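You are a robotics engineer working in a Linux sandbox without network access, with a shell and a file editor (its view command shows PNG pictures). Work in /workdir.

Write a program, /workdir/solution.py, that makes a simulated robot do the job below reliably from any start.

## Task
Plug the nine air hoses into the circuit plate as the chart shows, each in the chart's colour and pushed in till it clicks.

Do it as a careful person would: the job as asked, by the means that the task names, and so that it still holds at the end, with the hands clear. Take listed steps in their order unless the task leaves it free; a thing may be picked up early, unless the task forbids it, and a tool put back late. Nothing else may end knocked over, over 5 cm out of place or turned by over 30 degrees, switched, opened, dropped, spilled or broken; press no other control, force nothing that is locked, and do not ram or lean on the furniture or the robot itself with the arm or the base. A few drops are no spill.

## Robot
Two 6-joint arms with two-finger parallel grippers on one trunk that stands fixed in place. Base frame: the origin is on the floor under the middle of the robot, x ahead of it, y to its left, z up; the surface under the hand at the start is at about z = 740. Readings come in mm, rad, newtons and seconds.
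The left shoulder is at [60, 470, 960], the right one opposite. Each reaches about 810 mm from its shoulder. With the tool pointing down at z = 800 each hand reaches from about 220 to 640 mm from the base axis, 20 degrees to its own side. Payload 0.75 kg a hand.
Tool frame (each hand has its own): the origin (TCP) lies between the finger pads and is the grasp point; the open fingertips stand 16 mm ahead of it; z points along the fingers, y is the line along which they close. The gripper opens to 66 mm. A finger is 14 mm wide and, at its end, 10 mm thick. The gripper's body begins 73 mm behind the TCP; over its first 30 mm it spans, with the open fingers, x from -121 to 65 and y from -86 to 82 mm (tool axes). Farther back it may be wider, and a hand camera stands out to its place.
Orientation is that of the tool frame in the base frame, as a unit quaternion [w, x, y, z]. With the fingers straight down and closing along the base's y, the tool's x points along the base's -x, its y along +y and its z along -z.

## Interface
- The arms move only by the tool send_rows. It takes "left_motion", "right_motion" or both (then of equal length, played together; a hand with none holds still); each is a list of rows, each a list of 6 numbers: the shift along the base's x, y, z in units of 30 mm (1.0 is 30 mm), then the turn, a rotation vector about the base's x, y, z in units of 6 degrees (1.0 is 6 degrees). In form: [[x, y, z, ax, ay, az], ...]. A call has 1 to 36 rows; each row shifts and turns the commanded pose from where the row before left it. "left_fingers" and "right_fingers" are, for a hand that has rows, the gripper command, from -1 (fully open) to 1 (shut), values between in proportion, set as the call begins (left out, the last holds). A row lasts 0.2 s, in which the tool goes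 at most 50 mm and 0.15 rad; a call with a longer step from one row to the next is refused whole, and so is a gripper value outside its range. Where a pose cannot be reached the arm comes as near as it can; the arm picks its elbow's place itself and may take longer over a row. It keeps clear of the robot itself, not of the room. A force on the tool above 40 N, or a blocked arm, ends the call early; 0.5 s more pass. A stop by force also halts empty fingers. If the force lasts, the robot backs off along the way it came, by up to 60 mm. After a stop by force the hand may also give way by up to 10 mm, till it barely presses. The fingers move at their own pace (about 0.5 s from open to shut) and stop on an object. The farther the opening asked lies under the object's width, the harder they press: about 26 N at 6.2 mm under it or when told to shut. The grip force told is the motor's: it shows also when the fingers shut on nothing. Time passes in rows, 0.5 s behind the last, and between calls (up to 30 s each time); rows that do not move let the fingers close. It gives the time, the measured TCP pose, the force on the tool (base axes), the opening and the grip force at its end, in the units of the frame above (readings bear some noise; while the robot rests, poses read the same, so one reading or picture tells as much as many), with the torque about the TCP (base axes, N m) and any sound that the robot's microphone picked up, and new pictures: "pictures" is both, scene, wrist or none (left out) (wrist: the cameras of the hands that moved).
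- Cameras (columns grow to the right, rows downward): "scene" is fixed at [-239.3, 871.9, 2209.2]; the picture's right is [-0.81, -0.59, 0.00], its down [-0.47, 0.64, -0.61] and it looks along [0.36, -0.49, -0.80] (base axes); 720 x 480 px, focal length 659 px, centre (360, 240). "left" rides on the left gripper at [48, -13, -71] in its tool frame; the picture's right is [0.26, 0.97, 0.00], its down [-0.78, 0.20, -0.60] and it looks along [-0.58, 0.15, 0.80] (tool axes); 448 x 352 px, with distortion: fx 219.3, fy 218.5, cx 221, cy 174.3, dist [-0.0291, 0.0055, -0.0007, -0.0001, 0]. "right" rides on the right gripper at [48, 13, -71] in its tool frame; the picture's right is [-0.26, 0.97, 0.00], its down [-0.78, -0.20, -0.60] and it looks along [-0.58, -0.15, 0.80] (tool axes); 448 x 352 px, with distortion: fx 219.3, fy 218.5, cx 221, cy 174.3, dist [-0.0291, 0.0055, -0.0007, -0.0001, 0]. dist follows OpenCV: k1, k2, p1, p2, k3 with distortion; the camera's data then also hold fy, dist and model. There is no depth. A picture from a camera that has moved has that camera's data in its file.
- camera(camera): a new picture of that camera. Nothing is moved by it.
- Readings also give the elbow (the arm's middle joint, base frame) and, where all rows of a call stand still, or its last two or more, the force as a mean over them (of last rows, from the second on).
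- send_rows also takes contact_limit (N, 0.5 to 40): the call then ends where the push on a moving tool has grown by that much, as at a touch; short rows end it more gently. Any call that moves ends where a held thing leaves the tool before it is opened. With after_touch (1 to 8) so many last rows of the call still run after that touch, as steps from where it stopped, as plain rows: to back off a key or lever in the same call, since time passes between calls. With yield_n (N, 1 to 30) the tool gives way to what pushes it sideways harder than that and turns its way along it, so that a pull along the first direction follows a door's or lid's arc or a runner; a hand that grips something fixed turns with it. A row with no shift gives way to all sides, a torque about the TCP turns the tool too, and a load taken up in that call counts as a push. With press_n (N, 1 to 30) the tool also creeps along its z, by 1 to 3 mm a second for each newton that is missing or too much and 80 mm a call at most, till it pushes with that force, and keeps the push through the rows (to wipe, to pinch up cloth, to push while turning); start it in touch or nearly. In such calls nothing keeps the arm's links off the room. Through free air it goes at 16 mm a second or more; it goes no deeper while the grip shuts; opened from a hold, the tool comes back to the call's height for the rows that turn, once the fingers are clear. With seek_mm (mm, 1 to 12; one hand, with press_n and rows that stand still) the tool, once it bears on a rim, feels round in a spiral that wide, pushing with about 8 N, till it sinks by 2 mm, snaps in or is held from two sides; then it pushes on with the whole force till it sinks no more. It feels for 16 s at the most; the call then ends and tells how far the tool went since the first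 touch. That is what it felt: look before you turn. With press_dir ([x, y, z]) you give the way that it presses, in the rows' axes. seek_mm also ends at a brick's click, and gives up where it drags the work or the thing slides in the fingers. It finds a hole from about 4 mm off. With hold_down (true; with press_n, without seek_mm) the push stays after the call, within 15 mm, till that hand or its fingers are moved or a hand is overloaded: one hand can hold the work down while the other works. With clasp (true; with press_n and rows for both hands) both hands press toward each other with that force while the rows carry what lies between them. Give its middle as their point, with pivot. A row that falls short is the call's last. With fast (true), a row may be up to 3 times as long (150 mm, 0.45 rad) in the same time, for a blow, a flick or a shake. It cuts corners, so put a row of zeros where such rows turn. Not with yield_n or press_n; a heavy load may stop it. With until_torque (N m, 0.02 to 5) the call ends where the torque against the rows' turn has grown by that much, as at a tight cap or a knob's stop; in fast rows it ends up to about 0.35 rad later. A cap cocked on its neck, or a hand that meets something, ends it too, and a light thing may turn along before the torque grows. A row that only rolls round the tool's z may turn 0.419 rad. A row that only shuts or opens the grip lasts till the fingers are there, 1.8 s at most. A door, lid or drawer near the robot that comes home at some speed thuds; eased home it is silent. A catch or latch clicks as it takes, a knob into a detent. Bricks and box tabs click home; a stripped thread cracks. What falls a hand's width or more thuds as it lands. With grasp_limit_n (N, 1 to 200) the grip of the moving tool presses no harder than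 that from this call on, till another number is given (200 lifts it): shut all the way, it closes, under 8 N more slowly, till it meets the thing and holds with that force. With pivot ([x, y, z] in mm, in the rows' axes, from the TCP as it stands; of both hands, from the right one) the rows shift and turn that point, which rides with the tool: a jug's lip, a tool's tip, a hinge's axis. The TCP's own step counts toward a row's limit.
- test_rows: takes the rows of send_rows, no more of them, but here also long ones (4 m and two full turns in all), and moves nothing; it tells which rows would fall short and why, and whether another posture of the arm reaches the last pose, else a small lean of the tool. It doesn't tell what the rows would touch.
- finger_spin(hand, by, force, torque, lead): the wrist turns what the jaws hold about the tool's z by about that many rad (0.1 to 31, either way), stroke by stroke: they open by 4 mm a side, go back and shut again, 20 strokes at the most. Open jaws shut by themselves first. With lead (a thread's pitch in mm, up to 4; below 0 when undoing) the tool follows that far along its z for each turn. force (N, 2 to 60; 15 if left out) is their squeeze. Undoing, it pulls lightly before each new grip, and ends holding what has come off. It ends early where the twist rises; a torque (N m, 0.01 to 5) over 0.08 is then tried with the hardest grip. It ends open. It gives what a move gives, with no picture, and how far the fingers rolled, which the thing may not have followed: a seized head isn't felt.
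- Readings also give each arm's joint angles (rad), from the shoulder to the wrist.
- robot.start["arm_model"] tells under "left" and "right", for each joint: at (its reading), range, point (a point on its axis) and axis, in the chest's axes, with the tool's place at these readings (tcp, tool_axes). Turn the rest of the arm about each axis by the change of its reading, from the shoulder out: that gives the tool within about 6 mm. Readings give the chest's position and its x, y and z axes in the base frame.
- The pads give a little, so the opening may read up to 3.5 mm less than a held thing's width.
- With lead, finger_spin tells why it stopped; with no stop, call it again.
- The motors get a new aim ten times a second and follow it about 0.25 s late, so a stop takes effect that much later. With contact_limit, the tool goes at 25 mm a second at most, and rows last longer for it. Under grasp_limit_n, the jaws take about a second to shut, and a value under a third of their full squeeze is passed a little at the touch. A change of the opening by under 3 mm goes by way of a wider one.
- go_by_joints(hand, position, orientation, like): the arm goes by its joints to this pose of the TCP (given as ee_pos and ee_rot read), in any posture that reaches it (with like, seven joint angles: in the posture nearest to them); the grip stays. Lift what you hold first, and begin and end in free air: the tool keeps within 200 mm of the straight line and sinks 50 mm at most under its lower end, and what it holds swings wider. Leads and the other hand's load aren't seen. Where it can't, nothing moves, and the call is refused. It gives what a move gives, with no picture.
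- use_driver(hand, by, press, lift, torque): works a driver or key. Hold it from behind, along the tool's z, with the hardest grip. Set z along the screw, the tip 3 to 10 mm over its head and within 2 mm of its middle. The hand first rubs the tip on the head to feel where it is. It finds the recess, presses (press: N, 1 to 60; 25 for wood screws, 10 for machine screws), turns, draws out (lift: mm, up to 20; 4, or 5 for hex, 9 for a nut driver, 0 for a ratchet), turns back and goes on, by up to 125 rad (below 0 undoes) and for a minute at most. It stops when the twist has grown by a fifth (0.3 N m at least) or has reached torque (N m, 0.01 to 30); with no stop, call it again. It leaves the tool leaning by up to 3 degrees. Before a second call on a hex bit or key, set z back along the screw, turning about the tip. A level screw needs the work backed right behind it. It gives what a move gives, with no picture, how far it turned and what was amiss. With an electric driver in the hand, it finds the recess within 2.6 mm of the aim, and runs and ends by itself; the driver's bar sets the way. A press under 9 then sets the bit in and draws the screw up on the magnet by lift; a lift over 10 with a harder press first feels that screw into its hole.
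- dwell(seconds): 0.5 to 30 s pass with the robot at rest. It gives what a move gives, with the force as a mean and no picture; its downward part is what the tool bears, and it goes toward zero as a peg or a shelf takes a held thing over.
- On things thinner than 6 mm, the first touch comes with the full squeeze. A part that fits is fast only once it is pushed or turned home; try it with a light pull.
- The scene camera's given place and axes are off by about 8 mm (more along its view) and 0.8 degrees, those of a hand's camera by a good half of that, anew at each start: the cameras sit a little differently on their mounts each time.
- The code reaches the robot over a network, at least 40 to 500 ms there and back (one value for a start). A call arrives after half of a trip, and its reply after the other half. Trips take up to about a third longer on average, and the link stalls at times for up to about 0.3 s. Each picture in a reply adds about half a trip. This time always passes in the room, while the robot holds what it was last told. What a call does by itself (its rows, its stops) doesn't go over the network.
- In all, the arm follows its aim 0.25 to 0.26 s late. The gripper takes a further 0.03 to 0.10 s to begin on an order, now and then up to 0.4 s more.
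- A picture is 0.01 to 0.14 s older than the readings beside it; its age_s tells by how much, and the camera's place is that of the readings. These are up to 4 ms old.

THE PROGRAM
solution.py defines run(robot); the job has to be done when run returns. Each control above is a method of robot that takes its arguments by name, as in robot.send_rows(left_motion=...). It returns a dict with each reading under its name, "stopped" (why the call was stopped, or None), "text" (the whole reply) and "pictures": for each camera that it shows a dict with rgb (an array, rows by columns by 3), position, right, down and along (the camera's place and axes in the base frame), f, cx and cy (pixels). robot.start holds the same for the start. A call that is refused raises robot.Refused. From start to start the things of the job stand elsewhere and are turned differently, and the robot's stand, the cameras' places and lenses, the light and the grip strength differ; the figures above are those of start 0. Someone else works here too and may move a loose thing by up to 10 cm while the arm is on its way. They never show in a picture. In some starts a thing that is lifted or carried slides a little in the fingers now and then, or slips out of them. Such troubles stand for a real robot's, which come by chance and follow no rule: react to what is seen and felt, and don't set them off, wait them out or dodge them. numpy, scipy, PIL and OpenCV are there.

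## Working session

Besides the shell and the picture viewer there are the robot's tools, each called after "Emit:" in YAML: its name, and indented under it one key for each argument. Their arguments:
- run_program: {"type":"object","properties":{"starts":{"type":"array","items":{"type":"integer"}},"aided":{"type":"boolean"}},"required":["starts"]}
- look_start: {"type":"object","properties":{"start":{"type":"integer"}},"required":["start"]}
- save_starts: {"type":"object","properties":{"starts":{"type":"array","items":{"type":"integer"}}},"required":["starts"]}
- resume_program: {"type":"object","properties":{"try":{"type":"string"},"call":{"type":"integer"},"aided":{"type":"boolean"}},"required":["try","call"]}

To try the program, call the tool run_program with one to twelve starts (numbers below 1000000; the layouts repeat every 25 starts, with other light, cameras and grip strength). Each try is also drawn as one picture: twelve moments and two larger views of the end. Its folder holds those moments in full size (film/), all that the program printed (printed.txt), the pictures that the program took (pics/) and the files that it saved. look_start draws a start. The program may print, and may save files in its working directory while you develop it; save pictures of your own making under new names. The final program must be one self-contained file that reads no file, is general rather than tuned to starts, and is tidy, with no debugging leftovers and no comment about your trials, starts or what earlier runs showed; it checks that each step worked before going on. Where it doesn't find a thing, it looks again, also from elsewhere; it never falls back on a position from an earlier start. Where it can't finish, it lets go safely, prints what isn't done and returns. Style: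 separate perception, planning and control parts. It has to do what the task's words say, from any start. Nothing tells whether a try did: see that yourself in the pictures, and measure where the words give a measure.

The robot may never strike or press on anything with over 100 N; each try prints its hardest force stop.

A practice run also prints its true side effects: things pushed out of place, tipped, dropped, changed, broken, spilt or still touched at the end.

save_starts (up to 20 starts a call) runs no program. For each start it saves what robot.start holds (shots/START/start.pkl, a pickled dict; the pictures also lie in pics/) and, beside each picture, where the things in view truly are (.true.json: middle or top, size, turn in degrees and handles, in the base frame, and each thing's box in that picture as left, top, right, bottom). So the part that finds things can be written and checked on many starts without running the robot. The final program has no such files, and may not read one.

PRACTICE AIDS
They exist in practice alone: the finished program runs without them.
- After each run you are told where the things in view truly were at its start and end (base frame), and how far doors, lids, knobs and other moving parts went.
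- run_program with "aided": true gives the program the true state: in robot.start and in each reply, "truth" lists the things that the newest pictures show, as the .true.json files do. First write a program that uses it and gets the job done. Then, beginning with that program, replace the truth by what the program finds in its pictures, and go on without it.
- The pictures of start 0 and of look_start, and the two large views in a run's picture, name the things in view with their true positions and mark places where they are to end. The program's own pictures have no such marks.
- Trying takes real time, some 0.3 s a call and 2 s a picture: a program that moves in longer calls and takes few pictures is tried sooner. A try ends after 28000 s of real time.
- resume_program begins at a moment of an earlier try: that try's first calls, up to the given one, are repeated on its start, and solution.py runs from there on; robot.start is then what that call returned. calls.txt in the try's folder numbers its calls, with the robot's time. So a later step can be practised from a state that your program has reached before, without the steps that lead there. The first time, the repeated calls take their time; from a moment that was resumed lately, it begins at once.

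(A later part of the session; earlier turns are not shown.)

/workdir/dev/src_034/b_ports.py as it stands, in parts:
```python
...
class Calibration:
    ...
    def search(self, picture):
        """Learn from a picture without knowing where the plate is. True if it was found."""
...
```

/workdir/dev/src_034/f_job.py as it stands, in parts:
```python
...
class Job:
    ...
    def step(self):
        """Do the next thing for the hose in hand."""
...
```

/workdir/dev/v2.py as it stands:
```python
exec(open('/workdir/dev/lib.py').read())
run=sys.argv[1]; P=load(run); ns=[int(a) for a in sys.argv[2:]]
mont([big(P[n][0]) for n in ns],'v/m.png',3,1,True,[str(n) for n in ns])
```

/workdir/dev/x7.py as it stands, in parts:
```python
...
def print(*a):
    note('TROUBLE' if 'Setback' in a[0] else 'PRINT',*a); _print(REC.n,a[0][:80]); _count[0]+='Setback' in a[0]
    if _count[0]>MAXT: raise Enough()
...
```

View /workdir/v/m.png

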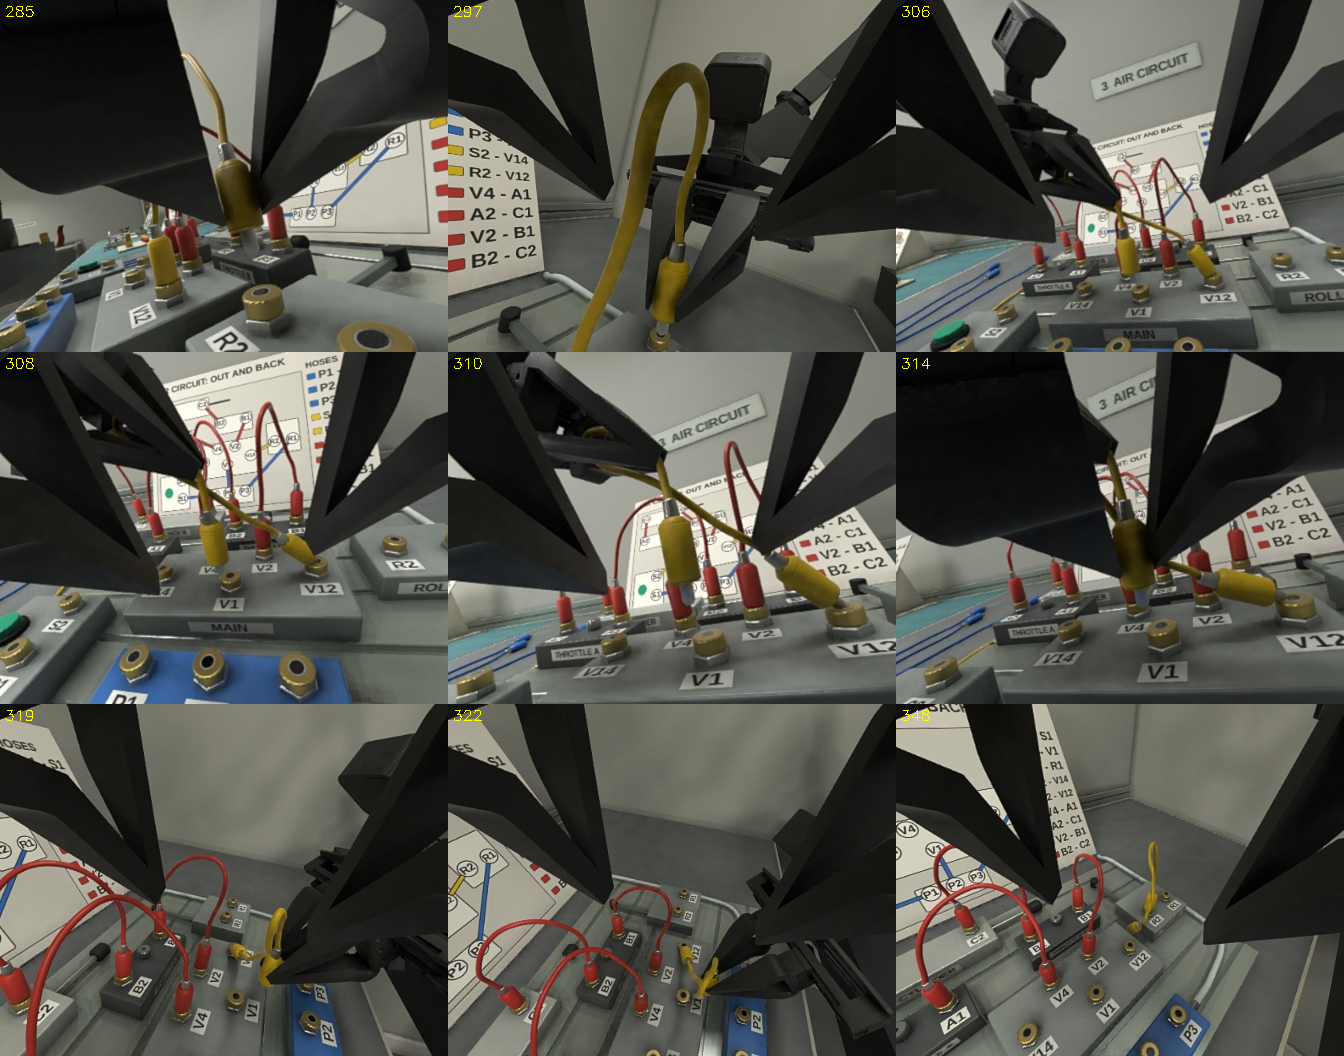

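```bash
cd /workdir; export OMP_NUM_THREADS=1 OPENBLAS_NUM_THREADS=1; awk '$1+0>=392 && $1 ~ /^[0-9]+$/ {f=1} f' runs/034_start100/log.txt | grep -E "retrieve \[|refit|TROUBLE|begin|cost|SEATED|checked" | cut -c1-170 | head -70; python3 dev/v2.py 034_start100 364 366 370 376 378 382 384 419 458
```

```text
   # cost 26.46
   # retrieve [ 398.2 -169.4  771.9] ax[ 0.53 -0.51 -0.67] q0.84 ang 141.5 right [40.5  0.  36.9] ax[0.81 0.   0.59] q0.00 ang 54.0 [ 0.87  0.36  2.22  0.88 -0.17 -1.85]
   # refit [ 397.  -167.2  772.1] ax[ 0.59 -0.48 -0.65] q0.58 ang 137.9
   # refit [ 396.8 -169.2  768.4] ax[ 0.76 -0.45 -0.47] q0.44 ang 121.9
   # TROUBLE Setback: the fingers have missed the plug
   # cost 146.47
   # cost 100.39
   # retrieve [ 405.7 -170.5  763.9] ax[ 0.7  -0.43 -0.57] q0.70 ang 129.2 right [50.   0.   8.9] ax[1.   0.   0.03] q0.00 ang 88.4 [ 0.49  0.55  1.94 -2.01 -0.81  0.32]
   # refit [ 407.3 -173.1  761.3] ax[ 0.73 -0.38 -0.56] q0.06 ang 127.3
   # TROUBLE Setback: the plug is not where it was
   # cost 539.12
   # cost 87.11
   # cost 79.69
   # retrieve [ 449.5 -158.3  767.1] ax[-0.51 -0.18 -0.84] q0.92 ang -148.5 right [40.5  0.  36.9] ax[0.81 0.   0.59] q0.00 ang 54.0 [ 0.33  1.03  1.04  0.94  1.55 -1.46]
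   # refit [ 450.1 -159.4  767.4] ax[-0.83 -0.06 -0.55] q0.27 ang -123.5
   # TROUBLE Setback: the plug is not where it was
   # cost 452.57
   # cost 101.14
   # cost 86.31
   # retrieve [ 448.5 -158.2  768.6] ax[-0.45 -0.17 -0.88] q0.92 ang -153.0 right [40.5  0.  36.9] ax[0.81 0.   0.59] q0.00 ang 54.0 [ 0.36  0.79  1.41  0.94  1.17 -1.44]
   # refit [ 449.  -160.2  772.3] ax[-0.64 -0.1  -0.77] q0.29 ang -140.3
   # TROUBLE Setback: the plug is not where it was
   # cost 543.19
   # cost 110.22
   # cost 103.59
   # retrieve [ 449.4 -158.4  767.2] ax[-0.45 -0.16 -0.88] q0.91 ang -153.2 right [40.5  0.  36.9] ax[0.81 0.   0.59] q0.00 ang 54.0 [ 0.34  0.97  1.13  0.94  1.47 -1.55]
   # refit [ 446.7 -157.7  770.3] ax[-0.48 -0.14 -0.87] q0.21 ang -151.1
   # TROUBLE Setback: the plug is not where it was
   # cost 451.78
   # cost 156.27
   # cost 106.44
   # retrieve [ 449.3 -158.2  767.5] ax[-0.44 -0.17 -0.88] q0.92 ang -153.6 right [47.3  0.  23.6] ax[0.95 0.   0.32] q0.00 ang 71.2 [ 0.3   0.8   1.59  1.33  1.13 -1.79]
   # refit [ 450.8 -162.7  762.2] ax[-0.55 -0.13 -0.83] q0.15 ang -146.3
   # TROUBLE Setback: the plug is not where it was
   # cost 497.7
   # cost 145.09
   # cost 135.3
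   # cost 463.33
   # retrieve [ 449.8 -158.4  766.1] ax[-0.45 -0.17 -0.88] q0.92 ang -153.0 right [47.3  0.  23.6] ax[0.95 0.   0.32] q0.00 ang 71.2 [ 0.3   0.81  1.58  1.32  1.13 -1.78]
   # refit [ 451.3 -163.4  762.1] ax[-0.5  -0.12 -0.86] q0.12 ang -150.0
   # TROUBLE Setback: the plug is not where it was
   # cost 514.73
   # cost 147.52
   # cost 113.39
   # cost 458.55
   # retrieve [ 448.6 -158.1  768.5] ax[-0.43 -0.17 -0.89] q0.92 ang -154.4 right [40.5  0.  36.9] ax[0.81 0.   0.59] q0.00 ang 54.0 [ 0.42  0.65  1.61  0.94  0.86 -1.29]
   # refit [ 451.1 -159.2  772.1] ax[-0.57 -0.03 -0.82] q0.19 ang -145.4
   # TROUBLE Setback: the plug is not where it was
   # cost 450.44
   # cost 149.44
   # cost 146.52
   # cost 518.07
   # retrieve [ 449.3 -158.4  767.1] ax[-0.44 -0.17 -0.88] q0.92 ang -153.6 right [47.3  0.  23.6] ax[0.95 0.   0.32] q0.00 ang 71.2 [ 0.37  0.66  1.8   1.48  0.82 -1.81]
   # refit [ 452.5 -161.4  766.1] ax[-0.45 -0.16 -0.88] q0.04 ang -152.7
   # TROUBLE Setback: the plug is not where it was
   # cost 419.2
   # cost 147.54
   # cost 152.84
   # cost 454.38
   # retrieve [ 449.2 -158.4  767.9] ax[-0.54 -0.19 -0.82] q0.89 ang -146.7 right [40.5  0.  36.9] ax[0.81 0.   0.59] q0.00 ang 54.0 [ 0.33  1.05  1.    0.94  1.57 -1.42]
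   # refit [ 451.1 -160.6  768.6] ax[-0.82 -0.06 -0.56] q0.27 ang -124.3
   # TROUBLE Setback: the plug is not where it was
   # >> begin blue ('P3', 'R1')
   # SEATED P3 left 0 [-1.29 -0.49 -1.94] [-1.27 -0.53 -8.96]
   # SEATED R1 right 0 [-1.08 -0.07 -1.24] [-0.7  -0.2  -9.74]
   # >> begin blue ('P2', 'V1')
   # SEATED V1 right 0 [-1.28  0.25 -1.51] [-1.15  0.12 -8.86]
   # SEATED P2 left 0 [-1.   -0.2  -1.33] [-0.98 -0.05 -7.98]
   # >> begin yellow ('S2', 'V14')
   # SEATED V14 left 0 [-0.92 -0.1  -1.86] [-0.76 -0.03 -8.02]Traceback (most recent call last):
  File "/workdir/dev/v2.py", line 3, in <module>
    mont([big(P[n][0]) for n in ns],'v/m.png',3,1,True,[str(n) for n in ns])
              ~^^^
KeyError: 419
```

View /workdir/v/m.png

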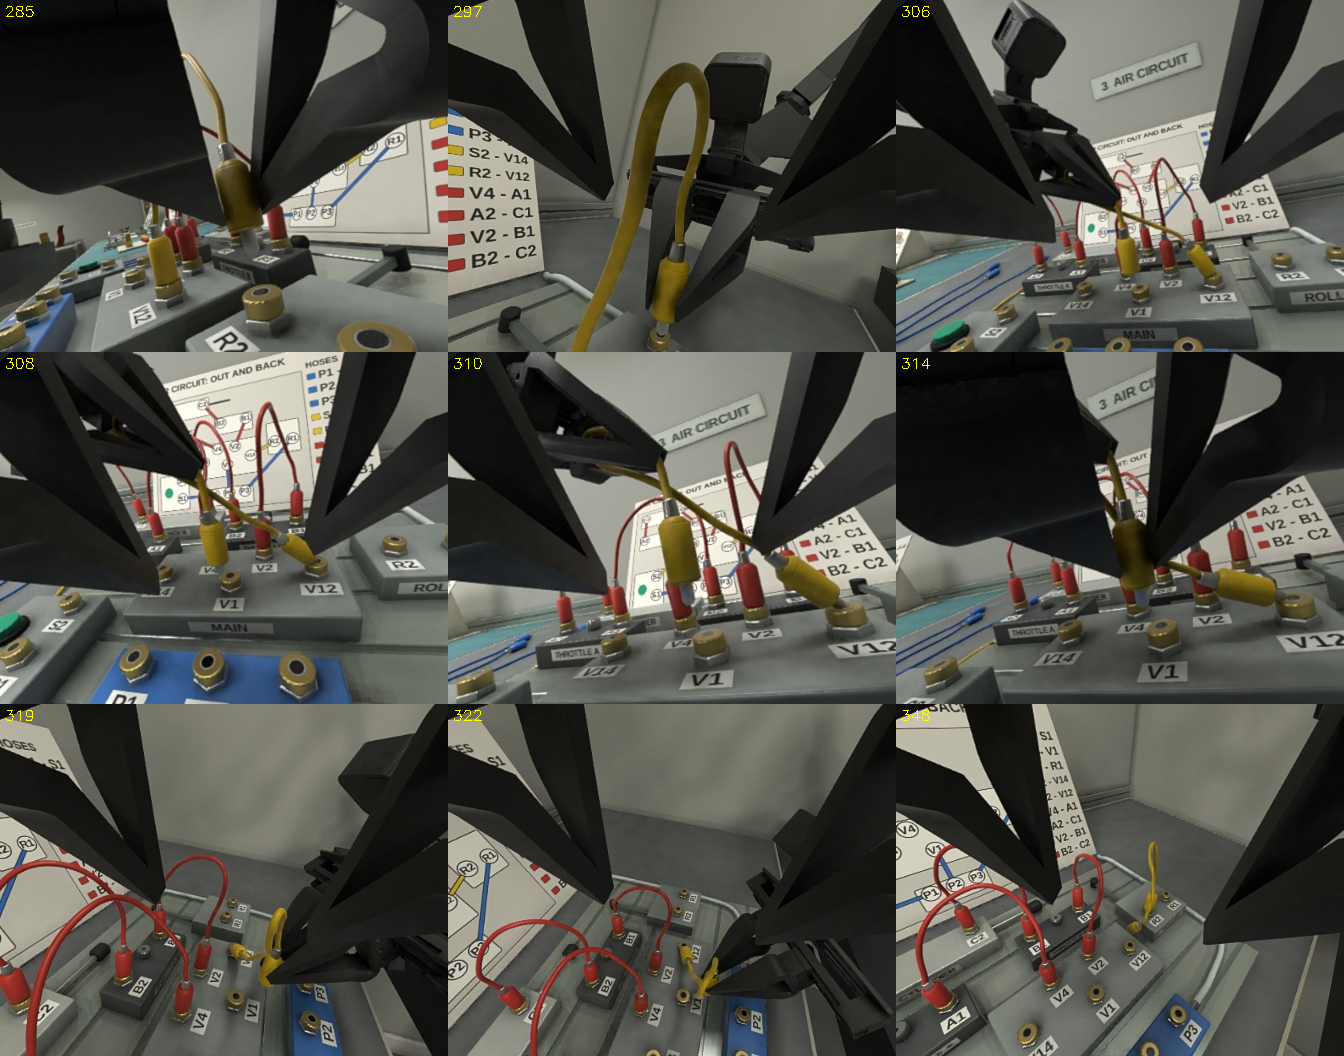

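```bash
cd /workdir; export OMP_NUM_THREADS=1 OPENBLAS_NUM_THREADS=1; grep -B1 -E "# refit" runs/034_start100/log.txt | grep camera | cut -d' ' -f1 | tr '\n' ' '; echo; awk '$1+0>=460 && $1 ~ /^[0-9]+$/ {f=1} $1+0>491 && $1 ~ /^[0-9]+$/ {f=0} f' runs/034_start100/log.txt | grep -E "camera|#" | cut -c1-120; awk '$1+0>=1040 && $1 ~ /^[0-9]+$/ {f=1} f' runs/034_start100/log.txt | grep -E "#" | cut -c1-120; python3 dev/v2.py 034_start100 364 366 370 376 378 382 384 459 491 524 561 598
```

```text
370 382 384 415 417 459 491 524 561 598 640 682 724 766 
   # CHECKPOINT 463 463
   # >> retrieve
465 camera {'camera': 'right'}
467 camera {'camera': 'right'}
   # loose [ 673.9 -193.2  861. ] ax[ 0.83  0.07 -0.55] q0.68 ang 123.7 True True
470 camera {'camera': 'right'}
472 camera {'camera': 'right'}
   # loose [ 449.6 -159.3  763.4] ax[0.98 0.19 0.05] q0.89 ang 87.0 False False
   # cost 539.12
   # loose [ 688.3 -193.8  882.9] ax[ 0.87  0.09 -0.48] q0.97 ang 118.8 True True
   # loose [ 675.4 -193.7  859.8] ax[ 0.82  0.09 -0.57] q0.99 ang 124.7 True True
475 camera {'camera': 'right'}
477 camera {'camera': 'right'}
   # loose [ 449.1 -158.4  768. ] ax[-0.54 -0.19 -0.82] q0.89 ang -146.3 True False
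   # cost 87.11
480 camera {'camera': 'right'}
482 camera {'camera': 'right'}
   # loose [ 449.5 -158.3  767.1] ax[-0.51 -0.18 -0.84] q0.92 ang -148.5 True False
   # cost 79.69
485 camera {'camera': 'right'}
487 camera {'camera': 'right'}
   # retrieve [ 449.5 -158.3  767.1] ax[-0.51 -0.18 -0.84] q0.92 ang -148.5 right [40.5  0.  36.9] ax[0.81 0.   0.59] q0
491 camera {'camera': 'right'}
   # refit [ 450.1 -159.4  767.4] ax[-0.83 -0.06 -0.55] q0.27 ang -123.5
   # TROUBLE Setback: the plug is not where it was
   # >> regroup
   # held [-0.9 -0.1  7.5] ax[ 0.79 -0.01  0.61] q0.65 ang 52.6 port True [-0.79 -0.25  0.22]
   # above [ 0.36 -0.96  3.78] for [-0.5  0.   0. ]
   # landing [-0.8  -0.5  -1.57]
   # push 5 [-0.72  0.65 -3.96]
   # push 8 [-0.75  0.81 -6.41]
   # push 11 [-0.66  0.77 -8.82]
   # SEATED S1 left 0 [-0.8  -0.5  -1.57] [-0.82 -0.59 -8.82]
   # >> let_go left
   # >> begin yellow ('R2', 'V12')
   # CHECKPOINT 1050 1050
   # >> retrieve
   # loose [ 675.7 -193.1  859.8] ax[ 0.82  0.09 -0.56] q0.88 ang 124.5 True True
   # loose [ 449.9 -159.2  762. ] ax[0.98 0.2  0.04] q0.86 ang 87.5 False False
   # cost 656.3
   # loose [ 676.6 -193.6  859. ] ax[ 0.82  0.09 -0.57] q0.98 ang 124.8 True True
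   # loose [ 690.1 -193.6  882.1] ax[ 0.87  0.09 -0.49] q1.00 ang 119.6 True True
   # loose [ 449.6 -158.4  766.9] ax[-0.55 -0.18 -0.82] q0.84 ang -146.0 True False
   # cost 344.15
   # loose [ 449.5 -158.2  766.6] ax[-0.45 -0.16 -0.88] q0.91 ang -153.1 True False
   # cost 489.15
   # loose [ 449.5 -160.3  764.7] ax[0.98 0.14 0.11] q0.94 ang 83.9 False False
   # cost 612.47
   # TROUBLE Setback: no way found to take the loose yellow hose
   # real 2839.05
```

View /workdir/v/m.png

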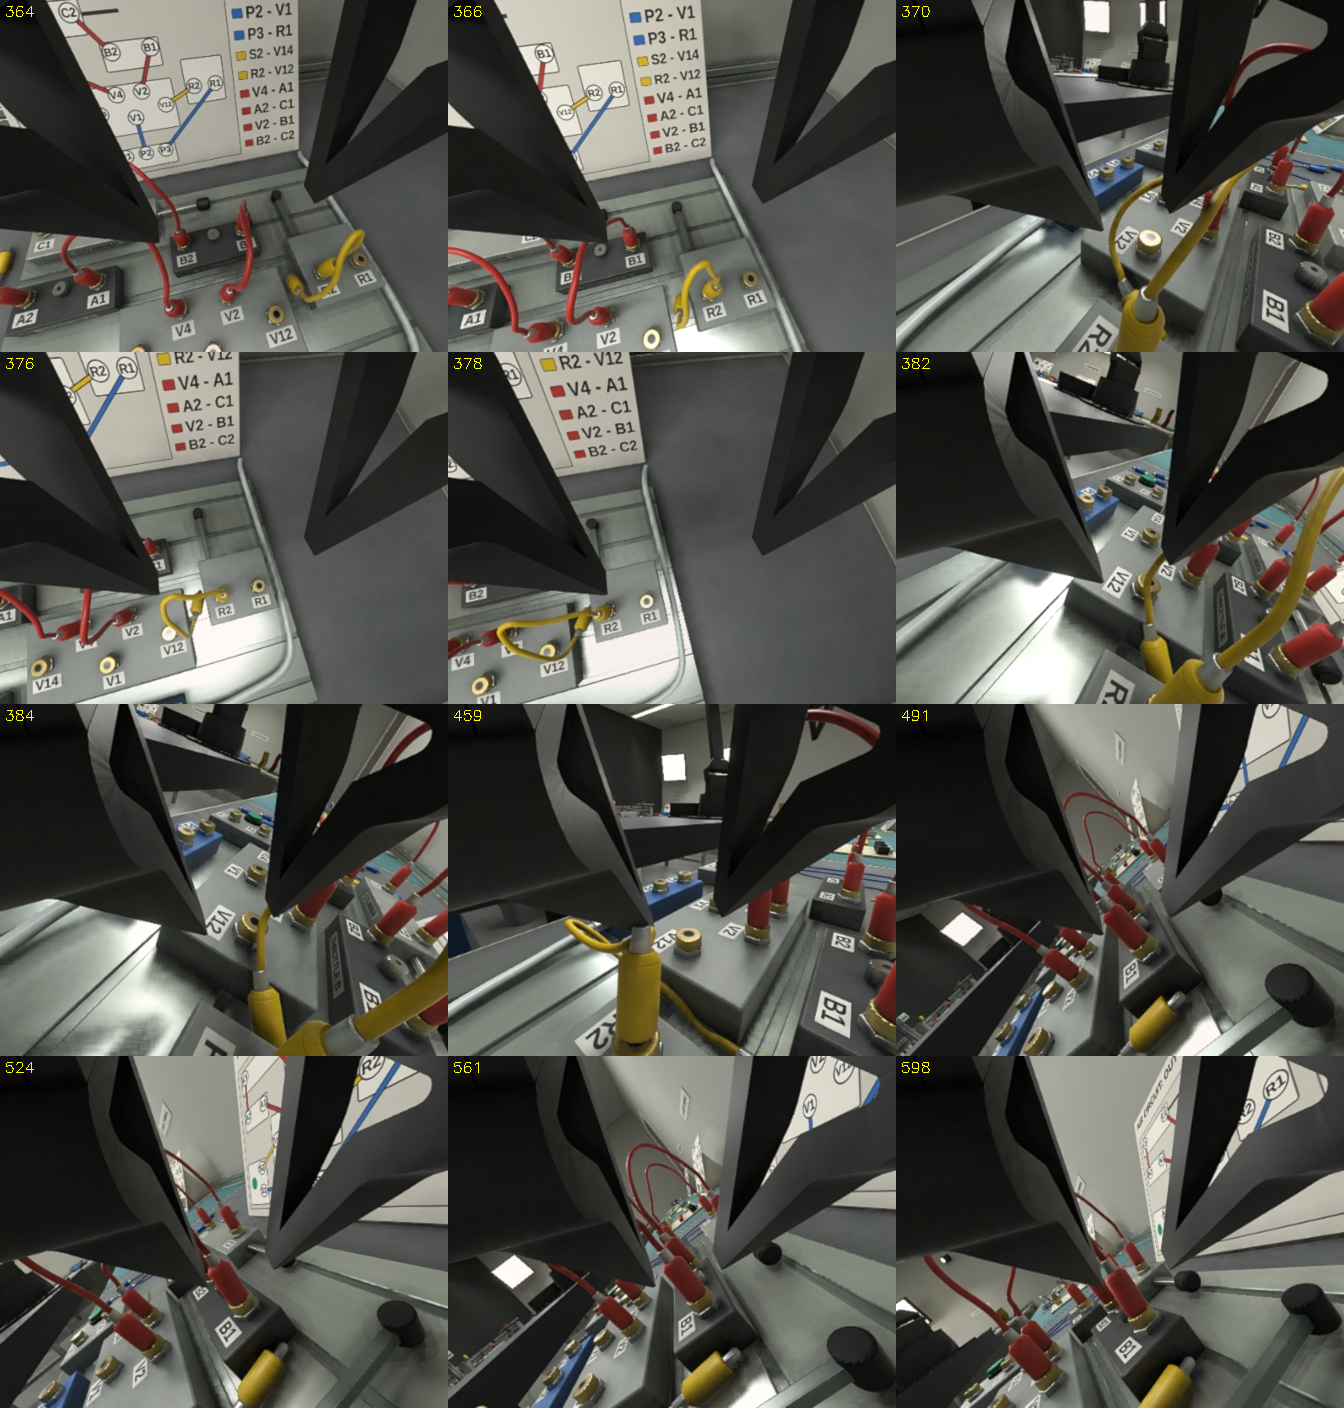

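```bash
cd /workdir; cat > dev/t84.py <<'EOF'
import re,glob
for f in sorted(glob.glob('runs/02[37]_*/log.txt')+glob.glob('runs/03[14]_*/log.txt')):
    L=open(f).read().split('\n'); got={}; n=0; step=''; slips=[]; ret=0; hose=''; anch=0
    for i,l in enumerate(L):
        m=re.match(r'(\d+) ',l)
        if m: n=int(m[1])
        if '>> begin' in l: hose=l.split('begin')[1]; anch=0
        if 'SEATED' in l: anch=1
        if '>> close' in l: hand=l.split()[-1]
        if '# expected' in l: got[hand]=l.split('got')[1]
        if '# >>' in l and not re.search('settle|close|regroup|plug_in',l): step=l.split('>>')[1].strip()
        if 'has shifted' in l:
            h=re.search("'(left|right)'",L[i-2])[1]
            print(f[5:17],n,'SHIFT',step[:34],'| got',re.sub(r'ax\[.*?\]','',got[h]),'| now',re.sub(r'ax\[.*?\]','',L[i-1].split('held')[1].split('port')[0]))
        if 'left the tool' in l and 'TROUBLE' not in l: print(f[5:17],n,'LOST',step[:30],'anchored' if anch else '')
        if "'pop'" in l: print(f[5:17],n,'POP',step[:30])
EOF
python3 dev/t84.py; grep -c ">> retrieve" runs/02[37]_*/log.txt runs/03[14]_*/log.txt | grep -v ":0"; grep -h "# unchecked" runs/03[14]_*/log.txt | sort | uniq -c
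```

```text
023_start52/ 121 SHIFT bring_second left C2 | got  [0.1 0.2 4.4]  q0.77 ang 55.2 | now  [-0.2  0.1  4.2]  q0.85 ang 55.9 
023_start52/ 152 SHIFT bring_second left C2 | got  [ 0.7  0.4 10.8]  q0.40 ang 54.7 | now  [3.1 0.9 4.8]  q0.54 ang 88.4 
023_start57/ 543 SHIFT bring_second right R2 | got  [-1.2 -0.4 13.6]  q0.75 ang 53.8 | now  [-3.6 -1.4 20.5]  q0.62 ang 88.4 
023_start58/ 309 SHIFT bring_second right V4 | got  [ 1.3 -0.1  9.9]  q0.46 ang 64.2 | now  [2.6 1.1 7.9]  q0.67 ang 71.2 
023_start59/ 276 SHIFT bring_first left ('S2', 'V14') | got  [-1.6  0.2 14.9]  q0.77 ang 55.3 | now  [-2.4  0.9 16.1]  q0.83 ang 56.0 
023_start60/ 567 POP bring_second right R2
023_start60/ 611 POP find_hose
023_start75/ 237 SHIFT bring_second right V4 | got  [-3.1 -1.5 15.6]  q0.67 ang 54.2 | now  [-3.7 -1.2 15.5]  q0.42 ang 54.4 
023_start75/ 509 SHIFT bring_second right V1 | got  [-0.8 -1.3 12.1]  q0.71 ang 55.6 | now  [-2.  -1.2  8.5]  q0.77 ang 69.2 
023_start75/ 615 SHIFT bring_second right V1 | got  [ 1.1 -0.9  8.8]  q0.73 ang 53.1 | now  [-1.8 -1.   7.1]  q0.77 ang 69.6 
023_start75/ 726 POP hand_over
027_start77/ 400 LOST pick left 
027_start78/ 159 SHIFT bring_first right ('B1', 'V2') | got  [-0.8 -0.8 13.5]  q0.79 ang 54.4 | now  [ 2.  -0.4  5.8]  q0.73 ang 82.0 
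027_start83/ 195 POP hand_over
027_start86/ 103 SHIFT bring_first right ('C2', 'B2') | got  [-2.  -0.4 13.6]  q0.81 ang 55.3 | now  [-3.6 -0.1 15.7]  q0.58 ang 58.4 
027_start87/ 403 POP let_go right
027_start87/ 406 SHIFT bring_second left P2 | got  [-0.1  0.9 14.3]  q0.69 ang 57.6 | now  [-1.3  1.3 17.3]  q0.48 ang 57.6 
031_start85/ 219 LOST pick right 
031_start88/ 321 SHIFT bring_first right ('R2', 'V12') | got  [-1.1 -0.5 15.4]  q0.71 ang 53.0 | now  [-1.6 -0.6 17.2]  q0.73 ang 53.0 
031_start95/ 360 SHIFT bring_second right V12 | got  [5.6 0.3 9.6]  q0.50 ang 53.9 | now  [0.4 0.6 7.9]  q0.58 ang 66.6 
031_start95/ 378 LOST let_go right anchored
031_start98/ 253 LOST pick left 
031_start99/ 109 SHIFT bring_first right ('C2', 'B2') | got  [-3.6 -0.5 12.9]  q0.94 ang 55.0 | now  [-4.5  0.1 14.7]  q0.73 ang 55.1 
031_start99/ 601 SHIFT bring_second right S2 | got  [-1.6 -0.4 13.6]  q0.46 ang 54.6 | now  [0.5 0.3 9.6]  q0.75 ang 67.6 
034_start100 285 SHIFT bring_second right R2 | got  [-0.3 -0.6  9.5]  q0.58 ang 60.6 | now  [ 0.9 -0.4  7. ]  q0.75 ang 65.7 
034_start100 307 POP hand_over
034_start100 974 LOST lift left 
034_start108 549 SHIFT bring_first left ('V1', 'P2') | got  [-0.7 -0.3 12.9]  q0.92 ang 52.2 | now  [40.5  0.  36.9]  q0.00 ang 54.0 
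034_start108 572 SHIFT bring_first left ('V1', 'P2') | got  [10.4 -0.2 14.4]  q0.96 ang 54.5 | now  [10.9  0.1 14.7]  q0.96 ang 54.1 
034_start108 580 SHIFT bring_first left ('V1', 'P2') | got  [10.4 -0.2 14.4]  q0.96 ang 54.5 | now  [11.   0.4 14.8]  q0.96 ang 52.2 
034_start108 588 SHIFT bring_first left ('V1', 'P2') | got  [10.4 -0.2 14.4]  q0.96 ang 54.5 | now  [11.2  0.3 15.3]  q0.90 ang 55.1 
034_start109 519 SHIFT bring_second left S1 | got  [-0.3  0.2 12.1]  q0.83 ang 54.6 | now  [-1.8  0.6 18.7]  q0.73 ang 67.8 
034_start118 200 POP bring_second left V2
runs/023_start52/log.txt:2
runs/023_start58/log.txt:5
runs/023_start60/log.txt:2
runs/023_start75/log.txt:5
runs/027_start87/log.txt:8
runs/031_start95/log.txt:3
runs/034_start100/log.txt:13
     25    # unchecked set()
      1    # unchecked {'V12', 'C1', 'A2'}
```

```bash
cd /workdir; ls; wc -l src/*; cat dev/mk.sh; ls runs | tail -30
```

```text
__pycache__
dev
pics
runs
shots
solution.py
src
start0
v
   236 src/a_geometry.py
   284 src/b_ports.py
   280 src/c_plugs.py
   683 src/d_plan.py
   246 src/e_control.py
   673 src/f_job.py
  2402 total
#!/bin/bash
cd /workdir; (cat src/[a-z]_*.py dev/rec.py dev/$1.py; echo "RESUME=None;ONE=False;MAXT=12"; echo "$2") > solution.py; python3 -m py_compile solution.py
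030_start77
030_start83
030_start84
030_start87
031_start85
031_start88
031_start89
031_start90
031_start91
031_start92
031_start94
031_start95
031_start96
031_start97
031_start98
031_start99
032_start91
033_start97
034_start100
034_start101
034_start103
034_start104
034_start105
034_start106
034_start107
034_start108
034_start109
034_start111
034_start112
034_start118
```

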